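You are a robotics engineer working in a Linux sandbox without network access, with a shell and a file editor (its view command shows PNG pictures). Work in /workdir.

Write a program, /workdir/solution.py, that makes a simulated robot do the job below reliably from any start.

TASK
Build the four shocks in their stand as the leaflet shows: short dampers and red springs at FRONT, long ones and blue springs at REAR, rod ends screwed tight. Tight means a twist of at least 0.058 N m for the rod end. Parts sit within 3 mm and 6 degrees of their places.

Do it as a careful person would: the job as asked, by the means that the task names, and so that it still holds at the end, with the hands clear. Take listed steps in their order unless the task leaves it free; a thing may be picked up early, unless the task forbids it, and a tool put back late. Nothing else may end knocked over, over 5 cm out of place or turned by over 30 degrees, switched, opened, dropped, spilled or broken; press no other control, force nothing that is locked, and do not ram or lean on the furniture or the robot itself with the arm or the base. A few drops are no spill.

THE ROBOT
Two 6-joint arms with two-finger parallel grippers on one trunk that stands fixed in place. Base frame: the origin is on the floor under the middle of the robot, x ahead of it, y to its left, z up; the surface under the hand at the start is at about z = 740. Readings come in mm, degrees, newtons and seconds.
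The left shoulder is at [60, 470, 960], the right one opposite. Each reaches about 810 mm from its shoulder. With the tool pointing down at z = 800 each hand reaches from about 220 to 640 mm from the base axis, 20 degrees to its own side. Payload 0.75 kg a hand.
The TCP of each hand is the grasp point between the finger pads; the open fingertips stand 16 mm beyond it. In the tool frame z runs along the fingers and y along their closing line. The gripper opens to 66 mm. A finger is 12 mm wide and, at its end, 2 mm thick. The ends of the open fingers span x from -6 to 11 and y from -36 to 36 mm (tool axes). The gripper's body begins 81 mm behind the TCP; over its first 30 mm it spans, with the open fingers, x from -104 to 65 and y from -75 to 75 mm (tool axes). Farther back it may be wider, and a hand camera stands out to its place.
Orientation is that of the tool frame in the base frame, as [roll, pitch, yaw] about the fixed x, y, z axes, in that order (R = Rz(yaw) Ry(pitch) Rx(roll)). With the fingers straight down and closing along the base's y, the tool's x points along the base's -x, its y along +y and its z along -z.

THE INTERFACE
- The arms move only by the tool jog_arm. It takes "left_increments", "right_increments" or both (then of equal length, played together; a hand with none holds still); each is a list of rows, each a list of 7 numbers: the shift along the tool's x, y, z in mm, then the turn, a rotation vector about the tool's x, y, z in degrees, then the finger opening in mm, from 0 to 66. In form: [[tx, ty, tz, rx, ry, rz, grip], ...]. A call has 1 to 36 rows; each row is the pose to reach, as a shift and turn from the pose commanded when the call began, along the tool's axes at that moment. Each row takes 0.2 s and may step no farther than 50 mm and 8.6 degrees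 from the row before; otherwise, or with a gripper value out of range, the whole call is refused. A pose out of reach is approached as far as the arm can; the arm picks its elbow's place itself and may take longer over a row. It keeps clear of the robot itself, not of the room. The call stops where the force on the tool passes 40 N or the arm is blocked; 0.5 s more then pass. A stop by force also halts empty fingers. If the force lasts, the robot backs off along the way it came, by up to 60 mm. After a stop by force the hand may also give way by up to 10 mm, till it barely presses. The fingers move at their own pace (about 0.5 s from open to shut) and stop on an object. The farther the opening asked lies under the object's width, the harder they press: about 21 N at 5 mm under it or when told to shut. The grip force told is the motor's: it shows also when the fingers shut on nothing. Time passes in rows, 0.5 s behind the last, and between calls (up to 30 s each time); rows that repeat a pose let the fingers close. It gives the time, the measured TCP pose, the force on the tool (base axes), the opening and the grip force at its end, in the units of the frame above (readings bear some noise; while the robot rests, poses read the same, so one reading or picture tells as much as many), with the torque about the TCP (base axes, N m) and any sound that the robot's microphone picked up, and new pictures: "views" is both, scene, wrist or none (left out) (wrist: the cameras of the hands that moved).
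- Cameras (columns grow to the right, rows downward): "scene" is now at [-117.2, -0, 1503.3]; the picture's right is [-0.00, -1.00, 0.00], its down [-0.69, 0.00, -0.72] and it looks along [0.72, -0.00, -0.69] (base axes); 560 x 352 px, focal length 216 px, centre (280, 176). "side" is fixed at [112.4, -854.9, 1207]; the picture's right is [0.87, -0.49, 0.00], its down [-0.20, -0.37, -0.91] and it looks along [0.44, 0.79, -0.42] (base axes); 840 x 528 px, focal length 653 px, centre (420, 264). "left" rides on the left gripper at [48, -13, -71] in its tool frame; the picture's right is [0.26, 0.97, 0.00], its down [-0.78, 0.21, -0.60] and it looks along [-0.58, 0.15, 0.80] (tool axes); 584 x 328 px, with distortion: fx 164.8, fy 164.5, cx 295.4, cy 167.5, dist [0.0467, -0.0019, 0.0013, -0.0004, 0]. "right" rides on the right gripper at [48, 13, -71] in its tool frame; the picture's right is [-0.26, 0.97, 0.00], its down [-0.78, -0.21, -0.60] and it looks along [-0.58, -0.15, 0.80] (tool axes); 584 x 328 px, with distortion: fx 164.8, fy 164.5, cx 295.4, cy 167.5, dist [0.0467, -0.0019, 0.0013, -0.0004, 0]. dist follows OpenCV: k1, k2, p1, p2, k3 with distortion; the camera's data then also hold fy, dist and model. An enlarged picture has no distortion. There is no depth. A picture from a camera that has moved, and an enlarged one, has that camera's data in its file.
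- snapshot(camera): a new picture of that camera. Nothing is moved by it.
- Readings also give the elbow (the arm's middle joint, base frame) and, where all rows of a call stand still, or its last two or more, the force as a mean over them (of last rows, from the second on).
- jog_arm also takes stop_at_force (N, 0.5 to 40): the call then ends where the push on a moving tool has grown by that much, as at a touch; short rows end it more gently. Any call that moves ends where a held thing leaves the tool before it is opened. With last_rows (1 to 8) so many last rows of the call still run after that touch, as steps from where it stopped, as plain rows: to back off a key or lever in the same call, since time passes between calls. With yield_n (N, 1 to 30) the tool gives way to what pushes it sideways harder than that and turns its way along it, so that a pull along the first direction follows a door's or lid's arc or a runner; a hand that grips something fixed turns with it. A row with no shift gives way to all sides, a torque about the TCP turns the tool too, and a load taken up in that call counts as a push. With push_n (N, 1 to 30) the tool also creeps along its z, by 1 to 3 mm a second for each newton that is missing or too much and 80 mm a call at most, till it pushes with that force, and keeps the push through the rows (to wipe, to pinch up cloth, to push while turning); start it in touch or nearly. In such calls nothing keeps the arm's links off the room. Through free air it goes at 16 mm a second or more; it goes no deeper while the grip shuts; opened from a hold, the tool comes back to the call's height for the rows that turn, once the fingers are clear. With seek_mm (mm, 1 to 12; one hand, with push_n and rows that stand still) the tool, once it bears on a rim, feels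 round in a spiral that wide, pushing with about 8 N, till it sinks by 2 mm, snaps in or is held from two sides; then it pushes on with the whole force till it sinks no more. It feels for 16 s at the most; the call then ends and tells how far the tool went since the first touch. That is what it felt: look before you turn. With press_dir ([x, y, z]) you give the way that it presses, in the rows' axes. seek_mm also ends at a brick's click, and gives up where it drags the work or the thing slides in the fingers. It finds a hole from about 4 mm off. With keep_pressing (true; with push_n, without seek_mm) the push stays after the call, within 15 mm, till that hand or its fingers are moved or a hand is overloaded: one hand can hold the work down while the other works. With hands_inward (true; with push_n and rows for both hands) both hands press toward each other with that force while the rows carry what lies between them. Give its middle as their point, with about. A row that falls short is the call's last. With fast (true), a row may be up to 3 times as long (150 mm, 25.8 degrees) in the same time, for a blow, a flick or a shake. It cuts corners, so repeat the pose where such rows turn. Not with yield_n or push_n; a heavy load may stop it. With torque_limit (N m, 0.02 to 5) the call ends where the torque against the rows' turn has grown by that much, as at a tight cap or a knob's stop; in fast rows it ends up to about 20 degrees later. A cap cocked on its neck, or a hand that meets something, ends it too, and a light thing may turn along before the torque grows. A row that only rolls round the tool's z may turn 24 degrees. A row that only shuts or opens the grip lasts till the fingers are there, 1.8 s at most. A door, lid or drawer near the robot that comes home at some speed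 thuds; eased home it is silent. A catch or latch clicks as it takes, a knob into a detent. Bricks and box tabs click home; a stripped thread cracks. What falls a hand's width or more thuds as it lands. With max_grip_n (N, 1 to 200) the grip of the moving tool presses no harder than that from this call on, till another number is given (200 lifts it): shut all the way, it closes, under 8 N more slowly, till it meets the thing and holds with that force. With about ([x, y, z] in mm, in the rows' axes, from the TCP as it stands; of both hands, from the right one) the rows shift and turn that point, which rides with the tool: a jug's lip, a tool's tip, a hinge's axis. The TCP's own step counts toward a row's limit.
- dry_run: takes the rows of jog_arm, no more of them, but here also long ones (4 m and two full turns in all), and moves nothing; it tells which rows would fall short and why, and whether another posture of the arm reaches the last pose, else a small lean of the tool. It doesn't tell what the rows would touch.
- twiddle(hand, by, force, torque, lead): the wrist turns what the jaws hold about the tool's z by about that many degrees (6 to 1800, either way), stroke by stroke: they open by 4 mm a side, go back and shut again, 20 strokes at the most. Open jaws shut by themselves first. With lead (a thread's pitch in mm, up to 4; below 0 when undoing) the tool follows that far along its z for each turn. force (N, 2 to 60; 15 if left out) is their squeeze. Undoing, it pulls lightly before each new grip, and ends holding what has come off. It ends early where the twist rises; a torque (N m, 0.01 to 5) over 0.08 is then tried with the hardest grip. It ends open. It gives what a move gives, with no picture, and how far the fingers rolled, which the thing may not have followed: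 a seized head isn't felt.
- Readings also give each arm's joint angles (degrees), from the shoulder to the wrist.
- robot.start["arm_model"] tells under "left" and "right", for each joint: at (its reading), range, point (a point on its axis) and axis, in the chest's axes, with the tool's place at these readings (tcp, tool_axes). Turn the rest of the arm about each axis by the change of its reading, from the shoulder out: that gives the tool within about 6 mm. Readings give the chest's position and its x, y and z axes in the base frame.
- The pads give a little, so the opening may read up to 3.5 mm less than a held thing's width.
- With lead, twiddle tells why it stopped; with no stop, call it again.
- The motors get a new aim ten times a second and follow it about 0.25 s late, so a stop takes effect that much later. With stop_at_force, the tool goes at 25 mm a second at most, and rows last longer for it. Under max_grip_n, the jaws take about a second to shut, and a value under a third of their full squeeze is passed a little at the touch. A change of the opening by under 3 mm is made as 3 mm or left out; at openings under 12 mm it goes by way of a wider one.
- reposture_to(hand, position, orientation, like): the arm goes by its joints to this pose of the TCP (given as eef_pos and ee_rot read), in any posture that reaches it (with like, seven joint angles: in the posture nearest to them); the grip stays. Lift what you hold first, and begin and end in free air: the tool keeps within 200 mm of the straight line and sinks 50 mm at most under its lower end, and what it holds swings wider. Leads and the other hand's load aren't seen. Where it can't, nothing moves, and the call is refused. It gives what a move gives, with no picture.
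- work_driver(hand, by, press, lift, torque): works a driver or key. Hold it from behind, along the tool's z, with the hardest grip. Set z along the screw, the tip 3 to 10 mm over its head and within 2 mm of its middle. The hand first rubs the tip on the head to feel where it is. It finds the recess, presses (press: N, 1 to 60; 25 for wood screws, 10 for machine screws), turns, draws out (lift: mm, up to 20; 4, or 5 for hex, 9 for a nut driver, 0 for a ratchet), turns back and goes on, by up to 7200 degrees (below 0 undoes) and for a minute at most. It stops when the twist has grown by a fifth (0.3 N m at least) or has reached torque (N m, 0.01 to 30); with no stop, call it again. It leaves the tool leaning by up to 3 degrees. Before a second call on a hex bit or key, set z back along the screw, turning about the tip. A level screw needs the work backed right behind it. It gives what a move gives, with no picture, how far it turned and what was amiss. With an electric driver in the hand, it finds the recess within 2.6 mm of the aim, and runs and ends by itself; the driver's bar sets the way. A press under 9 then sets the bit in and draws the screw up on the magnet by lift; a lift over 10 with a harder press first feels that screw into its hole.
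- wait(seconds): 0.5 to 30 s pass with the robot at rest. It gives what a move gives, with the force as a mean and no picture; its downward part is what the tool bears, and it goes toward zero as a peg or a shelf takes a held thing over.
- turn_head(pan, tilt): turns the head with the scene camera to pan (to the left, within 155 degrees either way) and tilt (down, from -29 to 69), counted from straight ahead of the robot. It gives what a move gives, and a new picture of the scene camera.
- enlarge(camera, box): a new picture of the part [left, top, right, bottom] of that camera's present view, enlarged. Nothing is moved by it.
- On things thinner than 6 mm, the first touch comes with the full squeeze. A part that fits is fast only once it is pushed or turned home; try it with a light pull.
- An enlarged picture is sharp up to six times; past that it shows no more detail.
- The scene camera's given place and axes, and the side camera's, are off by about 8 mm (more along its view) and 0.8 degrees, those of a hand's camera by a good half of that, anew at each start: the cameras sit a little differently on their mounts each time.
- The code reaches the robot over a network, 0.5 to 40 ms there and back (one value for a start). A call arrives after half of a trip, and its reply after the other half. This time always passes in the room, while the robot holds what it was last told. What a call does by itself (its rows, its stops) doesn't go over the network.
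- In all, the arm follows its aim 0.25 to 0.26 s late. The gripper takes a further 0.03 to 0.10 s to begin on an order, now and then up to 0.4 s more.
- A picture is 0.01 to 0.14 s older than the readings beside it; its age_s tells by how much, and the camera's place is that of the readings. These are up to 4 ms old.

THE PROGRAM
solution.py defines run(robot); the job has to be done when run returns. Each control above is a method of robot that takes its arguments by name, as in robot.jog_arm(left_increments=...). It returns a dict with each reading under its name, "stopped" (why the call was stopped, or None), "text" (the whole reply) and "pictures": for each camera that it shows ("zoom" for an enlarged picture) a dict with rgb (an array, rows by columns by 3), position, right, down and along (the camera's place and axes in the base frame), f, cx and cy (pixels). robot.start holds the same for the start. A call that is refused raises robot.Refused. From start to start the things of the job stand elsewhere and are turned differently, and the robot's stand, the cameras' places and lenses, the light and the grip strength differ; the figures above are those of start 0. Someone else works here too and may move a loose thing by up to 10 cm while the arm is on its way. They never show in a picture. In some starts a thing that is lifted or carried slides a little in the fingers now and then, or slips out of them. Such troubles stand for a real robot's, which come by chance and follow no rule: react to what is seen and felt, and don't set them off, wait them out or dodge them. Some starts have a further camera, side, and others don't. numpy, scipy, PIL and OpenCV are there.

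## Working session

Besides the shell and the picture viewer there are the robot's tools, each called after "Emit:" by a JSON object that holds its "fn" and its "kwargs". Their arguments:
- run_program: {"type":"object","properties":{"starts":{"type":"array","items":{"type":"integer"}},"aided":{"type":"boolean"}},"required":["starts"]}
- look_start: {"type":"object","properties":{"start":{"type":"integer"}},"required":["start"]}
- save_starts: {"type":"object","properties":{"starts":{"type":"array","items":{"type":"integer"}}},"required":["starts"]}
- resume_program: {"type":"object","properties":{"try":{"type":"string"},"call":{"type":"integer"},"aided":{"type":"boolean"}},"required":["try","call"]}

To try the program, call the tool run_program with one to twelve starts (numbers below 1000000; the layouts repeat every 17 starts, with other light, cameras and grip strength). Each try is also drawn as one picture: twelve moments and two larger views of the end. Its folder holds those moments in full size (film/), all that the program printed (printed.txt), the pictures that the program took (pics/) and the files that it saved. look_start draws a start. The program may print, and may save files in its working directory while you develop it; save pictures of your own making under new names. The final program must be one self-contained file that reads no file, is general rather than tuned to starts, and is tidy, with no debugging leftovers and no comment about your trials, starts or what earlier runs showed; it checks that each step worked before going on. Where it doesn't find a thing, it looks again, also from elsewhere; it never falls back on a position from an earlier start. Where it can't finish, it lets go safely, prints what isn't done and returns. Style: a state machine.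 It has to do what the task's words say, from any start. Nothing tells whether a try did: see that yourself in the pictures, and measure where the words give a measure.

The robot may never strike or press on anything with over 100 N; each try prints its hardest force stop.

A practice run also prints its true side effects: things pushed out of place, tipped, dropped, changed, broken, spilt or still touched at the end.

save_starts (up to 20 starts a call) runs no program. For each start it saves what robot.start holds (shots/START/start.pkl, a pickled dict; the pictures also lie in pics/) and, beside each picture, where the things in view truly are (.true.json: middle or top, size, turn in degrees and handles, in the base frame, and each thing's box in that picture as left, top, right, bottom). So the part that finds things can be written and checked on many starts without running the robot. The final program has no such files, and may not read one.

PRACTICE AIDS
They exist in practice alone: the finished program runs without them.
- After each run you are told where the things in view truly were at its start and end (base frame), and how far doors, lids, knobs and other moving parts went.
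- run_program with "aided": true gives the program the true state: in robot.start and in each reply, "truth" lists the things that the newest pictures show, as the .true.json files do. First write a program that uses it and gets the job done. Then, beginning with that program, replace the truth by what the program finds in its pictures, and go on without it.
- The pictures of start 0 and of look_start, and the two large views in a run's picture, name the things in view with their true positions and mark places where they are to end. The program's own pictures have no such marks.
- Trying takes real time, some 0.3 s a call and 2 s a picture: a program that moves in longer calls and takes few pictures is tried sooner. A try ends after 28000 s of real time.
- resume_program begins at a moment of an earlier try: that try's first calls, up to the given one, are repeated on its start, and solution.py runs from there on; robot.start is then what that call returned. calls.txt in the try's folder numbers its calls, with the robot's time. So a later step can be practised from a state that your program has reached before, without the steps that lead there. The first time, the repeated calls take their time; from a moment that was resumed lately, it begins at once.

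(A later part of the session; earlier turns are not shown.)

Emit:
{"fn": "run_program", "kwargs": {"starts": [160,161,162,163,164,165,166,167]}}

```text
start 160: the program ran to its end; ended at 3505 s after 3090 calls; force stops 0; side effects: none; picture: runs/089_start160/film.png
truly, at the start (base frame, mm): short damper middle [598.0, 239.0, 801.0], turned -91.0 degrees; red spring middle [522.0, 267.0, 769.0], turned -67.0 degrees; spring cup middle [329.0, -97.0, 747.0], turned -126.0 degrees; short damper middle [584.0, 334.0, 801.0], turned -84.0 degrees; red spring middle [409.0, 357.0, 769.0], turned -47.0 degrees; spring cup middle [610.0, 57.0, 747.0], turned 163.0 degrees; long damper middle [591.0, 287.0, 809.0], turned -77.0 degrees; blue spring middle [387.0, 135.0, 777.0], turned 64.0 degrees; spring cup middle [596.0, -66.0, 747.0], turned 43.0 degrees; long damper middle [605.0, 192.0, 809.0], turned -70.0 degrees; blue spring middle [357.0, 257.0, 777.0], turned 121.0 degrees; spring cup middle [444.0, -13.0, 747.0], turned 38.0 degrees; rod end middle [642.0, -85.0, 747.0], turned -51.0 degrees; rod end middle [578.0, -235.0, 759.0], turned 104.0 degrees; rod end middle [542.0, -266.0, 759.0], turned -98.0 degrees; rod end middle [526.0, -295.0, 766.0], turned -99.0 degrees
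truly, at the end (base frame, mm): short damper middle [505.0, 134.0, 805.0], turned -94.0 degrees; red spring middle [505.0, 134.0, 814.0], turned -2.0 degrees; spring cup middle [505.0, 78.0, 846.0], turned -74.0 degrees; short damper middle [505.0, 78.0, 805.0], turned -93.0 degrees; red spring middle [505.0, 78.0, 814.0], turned -41.0 degrees; spring cup middle [505.0, 134.0, 846.0], turned -96.0 degrees; long damper middle [505.0, -34.0, 813.0], turned -94.0 degrees; blue spring middle [505.0, -34.0, 822.0], turned 40.0 degrees; spring cup middle [505.0, 22.0, 862.0], turned 34.0 degrees; long damper middle [505.0, 22.0, 813.0], turned -93.0 degrees; blue spring middle [505.0, 22.0, 822.0], turned 5.0 degrees; spring cup middle [505.0, -34.0, 862.0], turned 7.0 degrees; rod end middle [505.0, 22.0, 881.0], turned -70.0 degrees; rod end middle [505.0, 134.0, 865.0], turned 116.0 degrees; rod end middle [505.0, 78.0, 865.0], turned 136.0 degrees; rod end middle [505.0, -34.0, 881.0], turned -134.0 degrees
Trouble in grip: the fingers did not close on the rod end.
hops 24 calls 3090 1776 s cpu 148 mem 356 ['grip the fingers did not close on the rod end'] [] []

start 161: the program ran to its end; ended at 3296 s after 2835 calls; force stops 0; side effects: none; picture: runs/089_start161/film.png
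truly, at the start (base frame, mm): short damper middle [575.0, 283.0, 801.0], turned -110.0 degrees; red spring middle [498.0, 290.0, 769.0], turned -73.0 degrees; spring cup middle [291.0, -203.0, 747.0], turned -137.0 degrees; short damper middle [594.0, 377.0, 801.0], turned -103.0 degrees; red spring middle [438.0, 369.0, 769.0], turned -56.0 degrees; spring cup middle [536.0, -354.0, 747.0], turned -136.0 degrees; long damper middle [585.0, 330.0, 809.0], turned -96.0 degrees; blue spring middle [385.0, 242.0, 777.0], turned 131.0 degrees; spring cup middle [476.0, -359.0, 747.0], turned 169.0 degrees; long damper middle [566.0, 235.0, 809.0], turned -89.0 degrees; blue spring middle [454.0, 240.0, 777.0], turned 118.0 degrees; spring cup middle [575.0, 25.0, 747.0], turned 7.0 degrees; rod end middle [567.0, -134.0, 766.0], turned -140.0 degrees; rod end middle [542.0, -167.0, 766.0], turned -130.0 degrees; rod end middle [516.0, -200.0, 766.0], turned -120.0 degrees; rod end middle [608.0, -350.0, 745.0], turned -116.0 degrees
truly, at the end (base frame, mm): short damper middle [505.0, 78.0, 805.0], turned -90.0 degrees; red spring middle [505.0, 134.0, 814.0], turned -35.0 degrees; spring cup middle [505.0, 79.0, 846.0], turned 136.0 degrees; short damper middle [505.0, 134.0, 805.0], turned -90.0 degrees; red spring middle [505.0, 78.0, 814.0], turned -44.0 degrees; spring cup middle [505.0, -34.0, 862.0], turned -148.0 degrees; long damper middle [505.0, 22.0, 813.0], turned -90.0 degrees; blue spring middle [505.0, -34.0, 822.0], turned -105.0 degrees; spring cup middle [505.0, 135.0, 846.0], turned -99.0 degrees; long damper middle [505.0, -34.0, 813.0], turned -92.0 degrees; blue spring middle [506.0, 22.0, 822.0], turned -126.0 degrees; spring cup middle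 [505.0, 22.0, 862.0], turned -71.0 degrees; rod end middle [505.0, 78.0, 865.0], turned 131.0 degrees; rod end middle [505.0, -34.0, 881.0], turned -140.0 degrees; rod end middle [505.0, 22.0, 881.0], turned -155.0 degrees; rod end middle [505.0, 134.0, 865.0], turned 151.0 degrees
hops 22 calls 2835 1632 s cpu 97 mem 312 [] [] []

start 162: the program ran to its end; ended at 3491 s after 3072 calls; force stops 0; side effects: none; picture: runs/089_start162/film.png
truly, at the start (base frame, mm): short damper middle [577.0, 307.0, 801.0], turned -107.0 degrees; red spring middle [596.0, 176.0, 769.0], turned -132.0 degrees; spring cup middle [611.0, -16.0, 747.0], turned 43.0 degrees; short damper middle [591.0, 402.0, 801.0], turned -100.0 degrees; red spring middle [474.0, 404.0, 769.0], turned 18.0 degrees; spring cup middle [406.0, 73.0, 747.0], turned 103.0 degrees; long damper middle [584.0, 355.0, 809.0], turned -93.0 degrees; blue spring middle [598.0, 119.0, 777.0], turned -96.0 degrees; spring cup middle [353.0, -209.0, 747.0], turned 39.0 degrees; long damper middle [570.0, 260.0, 809.0], turned -86.0 degrees; blue spring middle [443.0, 345.0, 777.0], turned 141.0 degrees; spring cup middle [499.0, -317.0, 747.0], turned 11.0 degrees; rod end middle [576.0, -97.0, 745.0], turned -165.0 degrees; rod end middle [643.0, -217.0, 766.0], turned -111.0 degrees; rod end middle [629.0, -257.0, 766.0], turned -101.0 degrees; rod end middle [604.0, -301.0, 759.0], turned -152.0 degrees
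truly, at the end (base frame, mm): short damper middle [505.0, 78.0, 805.0], turned -91.0 degrees; red spring middle [504.0, 78.0, 814.0], turned -124.0 degrees; spring cup middle [504.0, 73.0, 846.0], turned 108.0 degrees; short damper middle [505.0, 134.0, 805.0], turned -92.0 degrees; red spring middle [506.0, 134.0, 814.0], turned 25.0 degrees; spring cup middle [505.0, -35.0, 862.0], turned 77.0 degrees; long damper middle [505.0, 22.0, 813.0], turned -92.0 degrees; blue spring middle [505.0, 22.0, 822.0], turned -97.0 degrees; spring cup middle [505.0, 134.0, 846.0], turned 53.0 degrees; long damper middle [505.0, -34.0, 813.0], turned -92.0 degrees; blue spring middle [506.0, -34.0, 822.0], turned -73.0 degrees; spring cup middle [505.0, 22.0, 862.0], turned -109.0 degrees; rod end middle [505.0, 134.0, 865.0], turned 137.0 degrees; rod end middle [505.0, -34.0, 881.0], turned -167.0 degrees; rod end middle [505.0, 22.0, 881.0], turned -142.0 degrees; rod end middle [505.0, 78.0, 865.0], turned 114.0 degrees
Not done: the cup of shock 2 from the front is jammed off its seat.
hops 24 calls 3072 1743 s cpu 112 mem 299 [] [] []

start 163: the program ran to its end; ended at 3404 s after 3005 calls; force stops 0; side effects: none; picture: runs/089_start163/film.png
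truly, at the start (base frame, mm): short damper middle [594.0, 217.0, 801.0], turned -91.0 degrees; red spring middle [412.0, 276.0, 769.0], turned -96.0 degrees; spring cup middle [394.0, -22.0, 747.0], turned 95.0 degrees; short damper middle [581.0, 312.0, 801.0], turned -84.0 degrees; red spring middle [416.0, 445.0, 769.0], turned -14.0 degrees; spring cup middle [308.0, -237.0, 747.0], turned -71.0 degrees; long damper middle [588.0, 265.0, 809.0], turned -77.0 degrees; blue spring middle [426.0, 213.0, 777.0], turned 160.0 degrees; spring cup middle [303.0, 38.0, 747.0], turned -56.0 degrees; long damper middle [601.0, 170.0, 809.0], turned -70.0 degrees; blue spring middle [546.0, 392.0, 777.0], turned 151.0 degrees; spring cup middle [739.0, -298.0, 747.0], turned -151.0 degrees; rod end middle [458.0, -152.0, 766.0], turned -91.0 degrees; rod end middle [460.0, -202.0, 759.0], turned 90.0 degrees; rod end middle [474.0, -235.0, 766.0], turned -71.0 degrees; rod end middle [581.0, -326.0, 745.0], turned 44.0 degrees
truly, at the end (base frame, mm): short damper middle [505.0, 78.0, 805.0], turned -93.0 degrees; red spring middle [505.0, 77.0, 814.0], turned -91.0 degrees; spring cup middle [505.0, 78.0, 846.0], turned 145.0 degrees; short damper middle [505.0, 134.0, 805.0], turned -91.0 degrees; red spring middle [505.0, 134.0, 814.0], turned -59.0 degrees; spring cup middle [505.0, 22.0, 862.0], turned 112.0 degrees; long damper middle [505.0, -34.0, 813.0], turned -94.0 degrees; blue spring middle [505.0, -34.0, 822.0], turned 55.0 degrees; spring cup middle [505.0, -34.0, 862.0], turned -73.0 degrees; long damper middle [505.0, 22.0, 813.0], turned -93.0 degrees; blue spring middle [505.0, 22.0, 822.0], turned 57.0 degrees; spring cup middle [505.0, 134.0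, 846.0], turned -88.0 degrees; rod end middle [505.0, -34.0, 881.0], turned -157.0 degrees; rod end middle [505.0, 22.0, 881.0], turned -65.0 degrees; rod end middle [505.0, 78.0, 865.0], turned -44.0 degrees; rod end middle [505.0, 134.0, 865.0], turned 152.0 degrees
hops 24 calls 3005 1682 s cpu 114 mem 313 [] [] []

start 164: the program ran to its end; ended at 3496 s after 3047 calls; force stops 0; side effects: none; picture: runs/089_start164/film.png
truly, at the start (base frame, mm): short damper middle [614.0, 229.0, 801.0], turned -116.0 degrees; red spring middle [397.0, 123.0, 769.0], turned -67.0 degrees; spring cup middle [607.0, -5.0, 747.0], turned 79.0 degrees; short damper middle [642.0, 321.0, 801.0], turned -109.0 degrees; red spring middle [456.0, 287.0, 769.0], turned -18.0 degrees; spring cup middle [552.0, -263.0, 747.0], turned 71.0 degrees; long damper middle [628.0, 275.0, 809.0], turned -102.0 degrees; blue spring middle [362.0, 68.0, 777.0], turned 1.0 degrees; spring cup middle [581.0, -151.0, 747.0], turned -105.0 degrees; long damper middle [599.0, 183.0, 809.0], turned -95.0 degrees; blue spring middle [432.0, 200.0, 777.0], turned 113.0 degrees; spring cup middle [355.0, -157.0, 747.0], turned -175.0 degrees; rod end middle [561.0, -217.0, 745.0], turned 158.0 degrees; rod end middle [459.0, -273.0, 766.0], turned -81.0 degrees; rod end middle [467.0, -314.0, 766.0], turned -71.0 degrees; rod end middle [475.0, -355.0, 766.0], turned -61.0 degrees
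truly, at the end (base frame, mm): short damper middle [505.0, -22.0, 805.0], turned -90.0 degrees; red spring middle [505.0, 34.0, 814.0], turned 15.0 degrees; spring cup middle [505.0, 34.0, 846.0], turned -138.0 degrees; short damper middle [505.0, 34.0, 805.0], turned -94.0 degrees; red spring middle [505.0, -22.0, 814.0], turned 114.0 degrees; spring cup middle [504.0, -135.0, 862.0], turned 120.0 degrees; long damper middle [505.0, -78.0, 813.0], turned -94.0 degrees; blue spring middle [505.0, -78.0, 822.0], turned -47.0 degrees; spring cup middle [505.0, -22.0, 846.0], turned 175.0 degrees; long damper middle [505.0, -134.0, 813.0], turned -90.0 degrees; blue spring middle [505.0, -134.0, 822.0], turned 66.0 degrees; spring cup middle [505.0, -78.0, 862.0], turned 105.0 degrees; rod end middle [505.0, -22.0, 865.0], turned -128.0 degrees; rod end middle [505.0, -134.0, 881.0], turned -144.0 degrees; rod end middle [505.0, 34.0, 865.0], turned -86.0 degrees; rod end middle [505.0, -78.0, 881.0], turned 30.0 degrees
Trouble in pick: the cup is not where it was.
hops 24 calls 3047 1698 s cpu 115 mem 302 ['pick the cup is not where it was'] [] []

start 165: the program ran to its end; ended at 2883 s after 1174 calls; force stops 0; side effects: none; picture: runs/089_start165/film.png
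truly, at the start (base frame, mm): short damper middle [568.0, 147.0, 801.0], turned -97.0 degrees; red spring middle [466.0, 200.0, 769.0], turned 94.0 degrees; spring cup middle [369.0, -395.0, 747.0], turned -72.0 degrees; short damper middle [564.0, 243.0, 801.0], turned -90.0 degrees; red spring middle [567.0, 418.0, 769.0], turned 130.0 degrees; spring cup middle [399.0, 3.0, 747.0], turned -110.0 degrees; long damper middle [566.0, 195.0, 809.0], turned -83.0 degrees; blue spring middle [348.0, 76.0, 777.0], turned 47.0 degrees; spring cup middle [498.0, -188.0, 747.0], turned 66.0 degrees; long damper middle [569.0, 100.0, 809.0], turned -76.0 degrees; blue spring middle [514.0, 329.0, 777.0], turned 152.0 degrees; spring cup middle [417.0, -321.0, 747.0], turned -69.0 degrees; rod end middle [586.0, -163.0, 745.0], turned -162.0 degrees; rod end middle [593.0, -242.0, 766.0], turned -94.0 degrees; rod end middle [575.0, -294.0, 759.0], turned -6.0 degrees; rod end middle [562.0, -367.0, 745.0], turned 19.0 degrees
truly, at the end (base frame, mm): short damper middle [568.0, 147.0, 801.0], turned -97.0 degrees; red spring middle [466.0, 200.0, 769.0], turned 94.0 degrees; spring cup middle [369.0, -395.0, 747.0], turned -72.0 degrees; short damper middle [564.0, 243.0, 801.0], turned -90.0 degrees; red spring middle [567.0, 418.0, 769.0], turned 130.0 degrees; spring cup middle [399.0, 3.0, 747.0], turned -110.0 degrees; long damper middle [566.0, 195.0, 809.0], turned -83.0 degrees; blue spring middle [348.0, 76.0, 777.0], turned 47.0 degrees; spring cup middle [498.0, -188.0, 747.0], turned 66.0 degrees; long damper middle [569.0, 100.0, 809.0], turned -76.0 degrees; blue spring middle [514.0, 329.0, 777.0], turned 152.0 degrees; spring cup middle [417.0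, -321.0, 747.0], turned -69.0 degrees; rod end middle [586.0, -163.0, 745.0], turned -162.0 degrees; rod end middle [593.0, -242.0, 766.0], turned -94.0 degrees; rod end middle [575.0, -294.0, 759.0], turned -6.0 degrees; rod end middle [562.0, -367.0, 745.0], turned 19.0 degrees
Trouble in calibrate: the mat's grid does not show to the left camera.
Trouble in calibrate: the mat's grid does not show to the left camera.
Trouble in calibrate: the mat's grid does not show to the left camera.
Trouble in calibrate: the mat's grid does not show to the left camera.
Trouble in calibrate: the mat's grid does not show to the left camera.
Trouble in calibrate: the mat's grid does not show to the left camera.
Trouble in calibrate: the mat's grid does not show to the left camera.
Trouble in calibrate: the mat's grid does not show to the left camera.
Trouble in calibrate: the mat's grid does not show to the left camera.
Trouble in calibrate: the mat's grid does not show to the left camera.
Trouble in calibrate: the mat's grid does not show to the left camera.
Trouble in calibrate: the mat's grid does not show to the left camera.
Trouble in calibrate: the mat's grid does not show to the left camera.
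Trouble in calibrate: the mat's grid does not show to the left camera.
Trouble in calibrate: the mat's grid does not show to the left camera.
Trouble in calibrate: the mat's grid does not show to the left camera.
Trouble in calibrate: the mat's grid does not show to the left camera.
Trouble in calibrate: the mat's grid does not show to the left camera.
Trouble in calibrate: the mat's grid does not show to the left camera.
Trouble in calibrate: the mat's grid does not show to the left camera.
Trouble in calibrate: the mat's grid does not show to the left camera.
Trouble in calibrate: the mat's grid does not show to the left camera.
Trouble in calibrate: the mat's grid does not show to the left camera.
Trouble in calibrate: the mat's grid does not show to the left camera.
Trouble in calibrate: the mat's grid does not show to the left camera.
Not done: shock 1 from the front lacks its damper, spring, cup, rod end.
Not done: shock 2 from the front lacks its damper, spring, cup, rod end.
Not done: shock 3 from the front lacks its damper, spring, cup, rod end.
Not done: shock 4 from the front lacks its damper, spring, cup, rod end.
hops 0 calls 1174 1436 s cpu 614 mem 718 ["calibrate the mat's grid does not show to the left camera", "calibrate the mat's grid does not show to the left camera", "calibrate the mat's grid does not show to the left camera", "calibrate the mat's grid does not show to the left camera", "calibrate the mat's grid does not show to the left camera", "calibrate the mat's grid does not show to the left camera"] [] []

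start 166: the program ran to its end; ended at 3196 s after 2800 calls; force stops 0; side effects: none; picture: runs/089_start166/film.png
truly, at the start (base frame, mm): short damper middle [618.0, 170.0, 801.0], turned -90.0 degrees; red spring middle [460.0, 184.0, 769.0], turned -67.0 degrees; spring cup middle [595.0, -106.0, 747.0], turned -141.0 degrees; short damper middle [602.0, 265.0, 801.0], turned -83.0 degrees; red spring middle [503.0, 386.0, 769.0], turned -2.0 degrees; spring cup middle [613.0, -50.0, 747.0], turned 101.0 degrees; long damper middle [610.0, 218.0, 809.0], turned -76.0 degrees; blue spring middle [400.0, 124.0, 777.0], turned 80.0 degrees; spring cup middle [371.0, -222.0, 747.0], turned 12.0 degrees; long damper middle [626.0, 123.0, 809.0], turned -69.0 degrees; blue spring middle [380.0, 323.0, 777.0], turned 102.0 degrees; spring cup middle [645.0, -302.0, 747.0], turned 177.0 degrees; rod end middle [527.0, -253.0, 766.0], turned -110.0 degrees; rod end middle [521.0, -295.0, 766.0], turned -100.0 degrees; rod end middle [472.0, -347.0, 747.0], turned 51.0 degrees; rod end middle [510.0, -378.0, 766.0], turned -80.0 degrees
truly, at the end (base frame, mm): short damper middle [505.0, 84.0, 805.0], turned -91.0 degrees; red spring middle [505.0, 83.0, 814.0], turned -101.0 degrees; spring cup middle [506.0, 29.0, 846.0], turned 177.0 degrees; short damper middle [505.0, 28.0, 805.0], turned -90.0 degrees; red spring middle [505.0, 29.0, 814.0], turned 118.0 degrees; spring cup middle [505.0, -84.0, 862.0], turned 42.0 degrees; long damper middle [505.0, -84.0, 813.0], turned -94.0 degrees; blue spring middle [505.0, -27.0, 822.0], turned 36.0 degrees; spring cup middle [505.0, 86.0, 846.0], turned 111.0 degrees; long damper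 middle [505.0, -28.0, 813.0], turned -94.0 degrees; blue spring middle [504.0, -84.0, 822.0], turned -171.0 degrees; spring cup middle [505.0, -27.0, 862.0], turned -149.0 degrees; rod end middle [505.0, -84.0, 881.0], turned -155.0 degrees; rod end middle [505.0, -28.0, 881.0], turned -155.0 degrees; rod end middle [505.0, 28.0, 865.0], turned 142.0 degrees; rod end middle [505.0, 84.0, 866.0], turned -43.0 degrees
hops 21 calls 2800 1563 s cpu 91 mem 316 [] [] []

start 167: the program ran to its end; ended at 6352 s after 6340 calls; force stops 0; side effects: none; picture: runs/089_start167/film.png
truly, at the start (base frame, mm): short damper middle [606.0, 223.0, 801.0], turned -102.0 degrees; red spring middle [405.0, 235.0, 769.0], turned -50.0 degrees; spring cup middle [441.0, -3.0, 747.0], turned 111.0 degrees; short damper middle [611.0, 319.0, 801.0], turned -95.0 degrees; red spring middle [541.0, 408.0, 769.0], turned -47.0 degrees; spring cup middle [368.0, 30.0, 747.0], turned 40.0 degrees; long damper middle [609.0, 271.0, 809.0], turned -88.0 degrees; blue spring middle [528.0, 207.0, 777.0], turned 27.0 degrees; spring cup middle [614.0, -119.0, 747.0], turned -18.0 degrees; long damper middle [603.0, 175.0, 809.0], turned -81.0 degrees; blue spring middle [349.0, 176.0, 777.0], turned 84.0 degrees; spring cup middle [405.0, -244.0, 747.0], turned -101.0 degrees; rod end middle [535.0, -191.0, 766.0], turned -118.0 degrees; rod end middle [536.0, -237.0, 759.0], turned -170.0 degrees; rod end middle [512.0, -272.0, 766.0], turned -98.0 degrees; rod end middle [591.0, -396.0, 745.0], turned 81.0 degrees
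truly, at the end (base frame, mm): short damper middle [606.0, 224.0, 801.0], turned -102.0 degrees; red spring middle [405.0, 235.0, 769.0], turned -50.0 degrees; spring cup middle [441.0, -3.0, 747.0], turned 111.0 degrees; short damper middle [505.0, 84.0, 805.0], turned -90.0 degrees; red spring middle [541.0, 408.0, 769.0], turned -47.0 degrees; spring cup middle [368.0, 30.0, 747.0], turned 40.0 degrees; long damper middle [505.0, -28.0, 813.0], turned -89.0 degrees; blue spring middle [528.0, 207.0, 777.0], turned 27.0 degrees; spring cup middle [614.0, -119.0, 747.0], turned -18.0 degrees; long damper middle [505.0, 28.0, 813.0], turned -93.0 degrees; blue spring middle [349.0, 176.0, 777.0], turned 84.0 degrees; spring cup middle [405.0, -244.0, 747.0], turned -101.0 degrees; rod end middle [524.0, -189.0, 767.0], turned -113.0 degrees; rod end middle [425.0, -137.0, 745.0], turned 137.0 degrees; rod end middle [511.0, -271.0, 766.0], turned -93.0 degrees; rod end middle [591.0, -396.0, 745.0], turned 81.0 degrees
Trouble in pick: the short damper is not where it was.
Trouble in pick: the short damper is not where it was.
Trouble in pick: the short damper is not where it was.
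Trouble in pick: the short damper is not where it was.
Trouble in pick: the short damper is not where it was.
Trouble in place: the short damper does not show between the fingers.
Trouble in place: the short damper does not go home.
Not done: shock 1 from the front lacks its spring, cup, rod end.
Not done: shock 2 from the front lacks its damper, spring, cup, rod end.
Not done: shock 3 from the front lacks its spring, cup, rod end.
Not done: shock 4 from the front lacks its damper, spring, cup, rod end.
hops 91 calls 6340 2820 s cpu 377 mem 485 ['pick the short damper is not where it was', 'pick the short damper is not where it was', 'pick the short damper is not where it was', 'pick the short damper is not where it was', 'pick the short damper is not where it was', 'place the short damper does not show between the fingers'] [] []
```

```bash
cd /workdir && cat > exp/sum.sh <<'EOF'
for d in runs/$1_*; do echo $d; grep -E '^(REST|screwed|cupoff|TROUBLE|STOP|SOUND|CRASH|hooked|NEAR)' $d/notes.txt | awk '/^screwed/{printf "%s %s:", $2,$3; for(i=(NF-9>4?NF-9:4);i<=NF;i++) printf " %s",$i; printf " "; next} /^cupoff/{print "cup",$2,$3; next} /^REST/{printf "[%s g%s %s r%s] ",$2,$4,$6,$7; next} {print}' | cut -c1-200; done
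EOF
bash exp/sum.sh 089
```

```text
runs/089_start160
[2299 g8.0 0.20 r0.137] 24 -92.7: 12 14 17 15 16 25 17 19 20 22 cup 0.91 0.45
NEAR 72.5 ['run', 'run', 'place', 'watch']
[2305 g7.6 0.22 r0.121] 24 -99.2: 18 18 16 15 15 17 16 17 22 23 cup 0.92 0.44
[2326 g7.6 0.24 r0.114] 24 -119.7: 14 14 12 17 17 18 18 16 25 24 cup 0.90 0.56
TROUBLE grip the fingers did not close on the rod end
[2325 g7.4 0.22 r0.218] 24 -118.8: 20 18 17 17 17 20 19 18 22 31 cup 0.93 0.42
runs/089_start161
[2305 g7.2 0.22 r0.121] 24 -99.2: 13 12 13 16 13 17 17 22 19 23 cup 0.91 0.62
[2325 g7.2 0.25 r0.142] 24 -118.9: 15 14 12 13 9 17 15 28 14 25 cup 0.89 0.23
[2311 g7.0 0.20 r0.120] 24 -105.3: 10 14 19 15 19 16 19 21 19 20 cup 0.92 1.1
[2292 g7.0 0.20 r0.143] 24 -86.0: 11 10 12 15 14 15 16 17 20 21 cup 0.94 1.2
runs/089_start162
[2338 g8.3 0.21 r0.188] 24 -132.0: 15 14 15 21 18 17 18 21 17 31 cup 0.96 0.43
[2279 g7.5 0.20 r0.113] 24 -73.1: 8 10 9 10 17 14 16 21 19 20 cup 0.84 1.0
[3410 g7.3 0.20 r0.143] 1 -1203.8: 11 13 14 17 16 15 20 20 24 20 cup 0.91 0.10
[2312 g8.3 0.22 r0.122] 24 -105.8: 3 17 24 16 17 14 19 22 17 22 cup 0.89 0.44
[2325 g8.3 0.22 r0.179] 24 -119.1: 15 14 16 15 16 18 19 20 22 25 cup 0.82 5.0
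runs/089_start163
[2312 g7.4 0.20 r0.118] 24 -106.0: 11 10 12 15 15 18 16 16 21 20 cup 0.93 0.33
[2305 g7.8 0.20 r0.125] 24 -99.5: 11 13 13 14 15 17 18 18 20 23 cup 0.91 0.25
[2292 g7.7 0.21 r0.160] 24 -86.0: 7 9 11 16 18 19 18 21 19 22 cup 0.93 0.39
[2319 g7.4 0.26 r0.135] 24 -112.5: 14 11 12 15 17 17 19 18 34 26 cup 0.88 0.50
runs/089_start164
NEAR 70.7 ['survey', 'park_both', 'park', 'go_to']
TROUBLE pick the cup is not where it was
[2305 g7.2 0.25 r0.139] 24 -98.5: 10 16 15 17 20 18 18 18 27 25 cup 0.95 0.95
[2312 g7.0 0.22 r0.112] 24 -105.9: 13 14 11 17 17 20 18 17 22 24 cup 0.92 0.44
[2338 g6.9 0.27 r0.152] 24 -132.4: 13 12 19 19 19 18 19 18 27 29 cup 0.89 0.40
[2299 g7.3 0.20 r0.125] 24 -92.6: 15 19 14 16 16 17 18 18 20 21 cup 0.89 0.49
runs/089_start165
TROUBLE calibrate the mat's grid does not show to the left camera
TROUBLE calibrate the mat's grid does not show to the left camera
TROUBLE calibrate the mat's grid does not show to the left camera
TROUBLE calibrate the mat's grid does not show to the left camera
TROUBLE calibrate the mat's grid does not show to the left camera
TROUBLE calibrate the mat's grid does not show to the left camera
TROUBLE calibrate the mat's grid does not show to the left camera
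TROUBLE calibrate the mat's grid does not show to the left camera
TROUBLE calibrate the mat's grid does not show to the left camera
TROUBLE calibrate the mat's grid does not show to the left camera
TROUBLE calibrate the mat's grid does not show to the left camera
TROUBLE calibrate the mat's grid does not show to the left camera
TROUBLE calibrate the mat's grid does not show to the left camera
TROUBLE calibrate the mat's grid does not show to the left camera
TROUBLE calibrate the mat's grid does not show to the left camera
TROUBLE calibrate the mat's grid does not show to the left camera
TROUBLE calibrate the mat's grid does not show to the left camera
TROUBLE calibrate the mat's grid does not show to the left camera
TROUBLE calibrate the mat's grid does not show to the left camera
TROUBLE calibrate the mat's grid does not show to the left camera
TROUBLE calibrate the mat's grid does not show to the left camera
TROUBLE calibrate the mat's grid does not show to the left camera
TROUBLE calibrate the mat's grid does not show to the left camera
TROUBLE calibrate the mat's grid does not show to the left camera
TROUBLE calibrate the mat's grid does not show to the left camera
runs/089_start166
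NEAR 58.0 ['run', 'run', 'place', 'watch']
NEAR 68.7 ['run', 'run', 'place', 'watch']
[2312 g7.5 0.20 r0.139] 24 -105.9: 16 18 19 25 16 18 17 16 20 23 cup 0.90 0.47
[2318 g7.5 0.23 r0.158] 24 -112.3: 18 14 14 15 17 19 14 17 23 29 cup 0.89 0.48
[2305 g7.9 0.22 r0.152] 24 -99.5: 18 14 14 15 17 19 19 19 22 24 cup 0.91 1.8
[2313 g7.9 0.20 r0.208] 24 -106.6: 13 14 9 10 12 15 15 19 20 26 cup 0.89 1.3
runs/089_start167
TROUBLE pick the short damper is not where it was
TROUBLE pick the short damper is not where it was
TROUBLE pick the short damper is not where it was
TROUBLE pick the short damper is not where it was
TROUBLE pick the short damper is not where it was
TROUBLE place the short damper does not show between the fingers
TROUBLE place the short damper does not go home
```

```bash
cd /workdir && cat src/b_view.py; head -5 runs/089_start165/notes.txt; ls runs/089_start165/pics | head -30 | tr '\n' ' '; grep -v '^ ' runs/089_start167/notes.txt | cut -c1-130 | head -70
```

```text
# ---------------------------------------------------------------- pictures

def sample(image, uv):
    """Bilinear values of image at the pixel positions uv, zero outside it; a mask of bytes reads from 0 to 1."""
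    flat = uv.reshape(-1, 2).astype(np.float32)
    count = len(flat)
    flat = np.vstack([flat, np.zeros((512 - count % 512, 2), np.float32)]).reshape(-1, 512, 2)
    values = cv2.remap(image, flat, None, cv2.INTER_LINEAR, borderMode=cv2.BORDER_CONSTANT)
    values = values / np.float32(255 if image.dtype == np.uint8 and image.ndim == 2 else 1)
    return values.reshape((-1,) + image.shape[2:])[:count].reshape(uv.shape[:-1] + image.shape[2:])


def ramp(x, zero, one):
    return np.clip((x - zero) / (one - zero), 0, 1)


def as_bytes(mask):
    return (255 * mask + 0.5).astype(np.uint8)


class View:
    """A picture with its lens and the camera's pose (p, R)."""

    def __init__(self, picture, mat=None):
        self.rgb = picture["rgb"].astype(np.float32)
        self.size = np.array(self.rgb.shape[1::-1])
        self.focal = np.array([picture["f"], picture.get("fy", picture["f"])], float)
        self.centre = np.array([picture["cx"], picture["cy"]], float) - 0.5
        self.dist = picture.get("dist")
        axes = np.array([picture["right"], picture["down"], picture["along"]], float).T
        self.R = Rotation.from_matrix(axes).as_matrix()
        self.p = np.array(picture["position"], float)
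        self.mat = mat_colour(self.rgb) if mat is None else mat
        self.blocked = np.zeros(self.rgb.shape[:2], np.uint8)
        self.maps = {}
        self.demand = 0.62    # the share of an outline that has to be in view for a full match

    def distort(self, xy):
        if self.dist is None:
            return xy
        k1, k2, p1, p2, k3 = self.dist
        x, y = xy[..., 0], xy[..., 1]
        r2 = np.minimum(x * x + y * y, 9.0)
        k = 1 + r2 * (k1 + r2 * (k2 + r2 * k3))
        return np.stack([x * k + 2 * p1 * x * y + p2 * (r2 + 2 * x * x),
                         y * k + p1 * (r2 + 2 * y * y) + 2 * p2 * x * y], -1)

    def pixels(self, local):
        return self.distort(local[..., :2] / np.maximum(local[..., 2:], 1e-3)) * self.focal + self.centre

    def project(self, points):
        return self.pixels((np.asarray(points, float) - self.p) @ self.R)

    def local_rays(self, uv):
        seen = (np.asarray(uv, float) - self.centre) / self.focal
        xy = seen
        for _ in range(0 if self.dist is None else 12):
            xy = xy + 0.75 * (seen - self.distort(xy))
        return np.concatenate([xy, np.ones_like(xy[..., :1])], -1)

    def rays(self, uv):
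        return unit(self.local_rays(uv) @ self.R.T)

    def inside(self, uv, margin=0.0):
        return ((uv >= margin) & (uv <= self.size - 1 - margin)).all(-1)

    def scale(self, point):
        """Pixels to the millimetre at that point."""
        return self.focal[0] / max((point - self.p) @ self.R[:, 2], 20.0)

    def lit_like(self, other):
        """Gives this picture the exposure of another one from the same place."""
        uv = np.stack(np.meshgrid(*(np.arange(4, n - 4, 7) for n in self.size)), -1)
        there = other.project(other.p + self.rays(uv))
        both = other.inside(there)
        self.rgb *= (sample(other.rgb, there)[both].mean(0) + 1) / (sample(self.rgb, uv)[both].mean(0) + 1)
        return self

    def block(self, points, margin):
        """Marks the outline of these points, and so many pixels round it, as hidden."""
        hull = cv2.convexHull(np.clip(self.project(points), -5000, 5000).astype(np.int32))
        cv2.fillConvexPoly(self.blocked, hull, 255)
        cv2.polylines(self.blocked, [hull], True, 255, int(2 * margin) + 1)

    def masked(self, outlines, margin=0.7):
        """A copy with these sets of points, and so many mm round them, hidden."""
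        view = copy.copy(self)
        view.blocked = self.blocked.copy()
        for points in outlines:
            view.block(points, margin * view.scale(points.mean(0)))
        return view

    def shaded(self):
        """A copy in which only deeper darkness counts as black, for things that lie in a shadow."""
        view = copy.copy(self)
        view.mat, view.maps = 0.6 * self.mat, {}
        return view

    def smooth(self):
        if "smooth" not in self.maps:
            self.maps["smooth"] = cv2.GaussianBlur(self.rgb, (0, 0), 0.8)
        return self.maps["smooth"]

    def colour(self, name):
        """A mask of how well each pixel has the named colour."""
        if name not in self.maps:
            strips = [colours(strip.astype(np.float32), self.mat) for strip in np.array_split(self.smooth(), self.size[1] // 100)]
            self.maps.update({key: np.concatenate([strip[key] for strip in strips]) for key in strips[0]})
        return self.maps[name]


def colours(rgb, mat):
    """Masks of the colours that the things have, judged against the mat's colour."""
    light = np.maximum(np.maximum(rgb[..., 0], rgb[..., 1]), rgb[..., 2]) / np.float32(mat[1])
    red, blue = cv2.split(chroma(rgb) - chroma(mat).astype(np.float32))
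    lit, tint = ramp(light, 0.2, 0.35), np.abs(red - blue)
    pale = np.maximum(ramp(red + blue, 0.11, 0.22), ramp(light, 1.22, 1.35))
    return dict(black=as_bytes(ramp(light, 0.56, 0.36) * np.maximum(1 - lit, ramp(tint, 0.7, 0.4))),
                white=as_bytes(ramp(light, 0.7, 0.95) * pale * ramp(tint, 0.45, 0.3)),
                red=as_bytes(lit * ramp(red, 0.4, 0.7) * ramp(blue + 0.25 * red, -0.05, 0.1)),
                blue=as_bytes(lit * ramp(blue, 0.3, 0.55) * ramp(blue - red, 0.3, 0.6)),
                wood=as_bytes(lit * ramp(red, 0.18, 0.28) * ramp(blue, -0.06, -0.16)),
                mat=as_bytes(lit * ramp(np.hypot(red, blue), 0.17, 0.1) * (1 - pale)))


def chroma(rgb):
    """Red and blue against green, on a log scale that leaves out the brightness."""
    logs = np.log(np.maximum(rgb, 0) + 6)
    return logs[..., ::2] - logs[..., 1:2]


def mat_colour(picture):
    """The mat's colour in this picture: the middle of the greenest large share of its pixels."""
    rgb = cv2.blur(picture, (5, 5))[::4, ::4].reshape(-1, 3)
    tint = chroma(rgb)
    green = (rgb[:, 1] > 55) & (tint[:, 0] < 0.02) & (tint[:, 1] < -0.02) & (tint.min(1) > -0.7)
    if green.sum() < 30:
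        return np.array([115.0, 150.0, 120.0])
    rgb, tint = rgb[green], tint[green]
    greenest = tint.sum(1) < np.percentile(tint.sum(1), 15) + 0.1
    return np.median(rgb[greenest], axis=0)


class GridLocator:
    """Finds a camera's pose over the mat from the mat's grid lines."""

    def __init__(self, view):
        self.view = view
        mat = view.mat
        smooth = cv2.GaussianBlur(view.rgb, (0, 0), 1.0)
        green = (norm(chroma(smooth) - chroma(mat)) < 0.13) & (smooth[..., 1] > 0.45 * mat[1])
        green = cv2.morphologyEx(green.astype(np.uint8), cv2.MORPH_CLOSE, np.ones((3, 3)))
        self.mat = cv2.erode(green, np.ones((5, 5)), borderValue=0).astype(np.float32)
        light = view.rgb.mean(2)
        around = cv2.medianBlur(np.clip(np.round(light), 0, 255).astype(np.uint8), 11).astype(np.float32)
        self.lines = np.clip(np.log((light + 4) / (around + 4)), -0.08, 0.15) * self.mat

    def locate(self, doubt):
        """Refines the view's pose, which is good to doubt degrees; returns its standard errors or None."""
        view = self.view
        p, R = view.p, view.R
        for span in ([0.0, 3.0] if doubt <= 1 else [doubt]):
            for view.p, view.R in (self.guesses(span) if span else [(p, R)]):
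                errors = self.refine()
                view.p = np.r_[p[:2] + wrap(view.p[:2] - p[:2], GRID), view.p[2]]
                if errors is not None and norm(rotvec(view.R @ R.T)) < 1.5 + 1.5 * span:
                    return errors
            view.p, view.R = p, R
        return None

    def line_rays(self):
        """Rays through the clearest line pixels."""
        smooth = cv2.GaussianBlur(self.lines, (0, 0), 1.0)
        dy, dx = np.gradient(smooth)
        xx, xy, yy = (cv2.GaussianBlur(a, (0, 0), 3.5) for a in (dx * dx, dx * dy, dy * dy))
        strength = np.maximum(smooth, 0) * np.hypot(xx - yy, 2 * xy) / (xx + yy + 1e-12)
        rows, columns = np.nonzero(cv2.erode(self.mat, np.ones((7, 7))))
        rays = self.view.rays(np.c_[columns, rows])
        steep = np.flatnonzero(rays[:, 2] < -0.5)
        best = steep[np.argsort(-strength[rows, columns][steep])[:min(len(steep) // 15, 2000)]]
        return rays[best[::len(best) // 500 + 1]]

    def guesses(self, span):
        """Poses under which the line pixels fall on a lattice, the best first."""
        view, rays = self.view, self.line_rays()
        if len(rays) < 100:
            return []
        tilts, yaws = (1.2 * np.arange(-n, n + 1) for n in (int(span / 1.6 + 1), int(span / 1.1 + 1)))
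        turns = rot(np.stack(np.meshgrid(tilts, tilts, yaws), -1).reshape(-1, 3))
        seen = (turns @ rays.T).astype(np.float32)
        flat = seen[:, :2] / -seen[:, 2:]
        found = []
        for height in view.p[2] + np.arange(-4 - 1.6 * span, 6 + 1.6 * span, 4.0):
            phase = flat * np.float32(height * 2 * np.pi / GRID)
            waves = np.cos(phase).sum(2) + 1j * np.sin(phase).sum(2)
            score = np.sqrt(np.abs(waves)).sum(1)
            k = score.argmax()
            xy = view.p[:2] + wrap(-np.angle(waves[k]) / (2 * np.pi) * GRID - view.p[:2], GRID)
            found.append((score[k], np.r_[xy, height], turns[k] @ view.R))
        return [item[1:] for item in sorted(found, key=lambda item: -item[0])[:3]]

    def pieces(self):
        """Half-cell pieces of grid line in view, each as a row of points."""
        view = self.view
        line, along = (a.ravel() for a in np.meshgrid(np.arange(-20, 21), np.arange(-20, 21, 0.5)))
        along = along[:, None] + np.linspace(0.04, 0.46, 12)
        line = line[:, None] + 0 * along
        xy = np.concatenate([np.stack([line, along], -1), np.stack([along, line], -1)])
        points = np.concatenate([(xy + np.round(view.p[:2] / GRID)) * GRID, 0 * xy[..., :1]], -1)
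        local = (points[:, 6] - view.p) @ view.R
        distance = norm(local)
        near = distance < min(2.8 * view.focal[0], 4 * view.p[2])
        return points[near & (local[:, 2] > 0.3 * distance) & view.inside(view.pixels(local))]

    def refine(self):
        view = self.view
        pieces = self.pieces()
        if len(pieces) < 20:
            return None
        for reach in (4.0, 2.5, 2.0):
            uv = view.project(pieces)
            along = uv[:, -1] - uv[:, 0]
            across = unit(along[:, ::-1] * [-1, 1])
            offsets = np.arange(-reach - 1.5, reach + 1.51, 0.5)
            band = uv[:, :, None] + across[:, None, None] * offsets[:, None]
            clear = sample(self.mat, band).mean((1, 2)) > 0.8
            profile = ndimage.gaussian_filter1d(sample(self.lines, band).mean(1), 1.0, axis=1)
            peak = profile[:, 3:-3].argmax(1) + 3
            before, top, after = (profile[np.arange(len(peak)), peak + k] for k in (-1, 0, 1))
            shift = offsets[peak] + 0.25 * (before - after) / np.minimum(before - 2 * top + after, -1e-6)
            good = clear & (top > 0.008) & (top >= before) & (top >= after)
            if good.sum() < 20:
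                return None
            points, across = pieces[good].mean(1), across[good]
            seen = (view.project(points) * across).sum(1) + shift[good]
            quality = np.minimum(top[good] / 0.03, 1) ** 2 * np.minimum(norm(along[good]) / 12, 1)

            def misfit(change):
                local = (points - view.p - change[:3]) @ (rot(change[3:]) @ view.R)
                return seen - (view.pixels(local) * across).sum(1)

            for step in range(1, 7):
                error = misfit(np.zeros(6))
                slope = np.array([error - misfit(0.01 * e) for e in np.eye(6)]).T / 0.01
                weight = quality / (1 + (error / max(0.35, reach * 0.6 ** step)) ** 2) ** 2
                spread = np.linalg.inv(slope.T @ (slope * weight[:, None]) + 1e-4 * np.eye(6))
                change = spread @ (slope.T @ (weight * error))
                view.p, view.R = view.p + change[:3], rot(change[3:]) @ view.R
        fitting = (np.abs(error) < 0.6).sum()
        if fitting < 20 or fitting < 0.65 * clear.sum():
            return None
        return 0.2 * np.sqrt(np.diag(spread))


calibrated 9 (-0.9,-0.3,0.1,3.1,2.8,-1.1) (10.0,-3.1,0.3)
calibrated 0 (0.0,0.0,0.0,0.0,0.0,0.0) (10.0,-3.1,0.3)
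TROUBLE calibrate the mat's grid does not show to the left camera
calibrated 19 (-0.9,-0.4,0.1,3.1,2.8,-1.1) (10.2,-3.0,0.3)
calibrated 0 (0.0,0.0,0.0,0.0,0.0,0.0) (10.2,-3.0,0.3)
000_left.json 000_left.png 000_right.json 000_right.png 000_scene.json 000_scene.png 000_side.json 000_side.png 005_right.json 005_right.png 007_right.json 007_right.png 011_right.json 011_right.png 014_right.json 014_right.png 016_right.json 016_right.png 020_right.json 020_right.png 023_right.json 023_right.png 025_right.json 025_right.png 028_right.json 028_right.png 030_right.json 030_right.png 034_left.json 034_left.png calibrated 10 (1.2,0.5,0.2,-3.5,-0.4,-0.2) (0.2,2.3,1.4)
calibrated 10 (0.5,-0.1,-0.0,-1.5,-2.4,-0.6) (-8.3,0.7,1.6)
gone []
gone []
gone ['short damper', 'long damper']
gone []
gone []
search 10 [('long damper', 1)]
HOP 1 e_(535,-231) RP4+0 98/-10>45/-10(430,-129)_ c53 @217
sight 0.89 0.95 (-0.1,0.5,-0.2) (-0.0,-0.0,3.0)
reach 0.85
grip 10.0
carried 10.0
wide -1.00
laid 0.55
open 45.9
gone ['rod end']
gone []
gone []
gone []
gone []
search 10 [('long damper', 1), ('rod end', 1)]
HOP 2 D(608,271) L -86/45>-83/45#2 c10 @419
sight 0.87 0.78 (0.6,-1.0,-0.2) (0.0,-0.0,0.0)
reach 0.61
grip 18.1
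carried 18.1
watch 7.5 200.0 7.8 0.00
gauge 0.94 0.84 (1.3,0.5,1.0) (0.3,-0.7,4.1)
wide -0.17
depth 13.7 37:(-1.1,-0.4,0.1)(1.8,-0.5,-13.7)
open 42.2
check 0.89 0.86 (-0.4,-0.5,-0.2) (0.1,0.3,0.0)
HOP 3 d(611,319) L -18/25>-15/25#0 c1 @473
sight 0.85 0.83 (0.7,-0.2,-0.2) (0.0,0.0,-0.0)
reach 0.75
grip 18.1
carried 18.1
watch 75.0 200.0 7.6 0.00
gauge 0.63 0.90 (0.4,0.3,1.7) (0.2,-0.4,-1.9)
wide -0.90
depth 14.0 21:(0.3,0.0,1.6)(1.9,0.3,-14.0)
open 42.2
check 0.93 0.82 (-0.5,-0.7,-0.5) (-1.0,1.1,-0.0)
HOP 4 d(617,188) L -18/35>-15/35#1 c3 @525
sight 0.26 0.20 (-3.8,-10.4,0.0) (0.0,0.0,-0.0)
TROUBLE pick the short damper is not where it was
gone []
gone []
gone []
gone []
gone []
search 10 [('long damper', 1), ('rod end', 1)]
HOP 5 d(617,188) L -3/40>0/40#1 c11 @701
sight 0.36 0.25 (0.1,-12.9,-0.0) (0.0,-0.0,-0.0)
TROUBLE pick the short damper is not where it was
gone []
gone []
gone []
gone []
gone []
search 10 [('long damper', 1), ('rod end', 1)]
HOP 6 d(618,189) L -86/40>-83/40#1 c21 @877
sight 0.30 0.26 (-13.3,-0.4,0.1) (0.0,0.0,-0.0)
TROUBLE pick the short damper is not where it was
gone []
gone []
gone []
gone []
gone []
```

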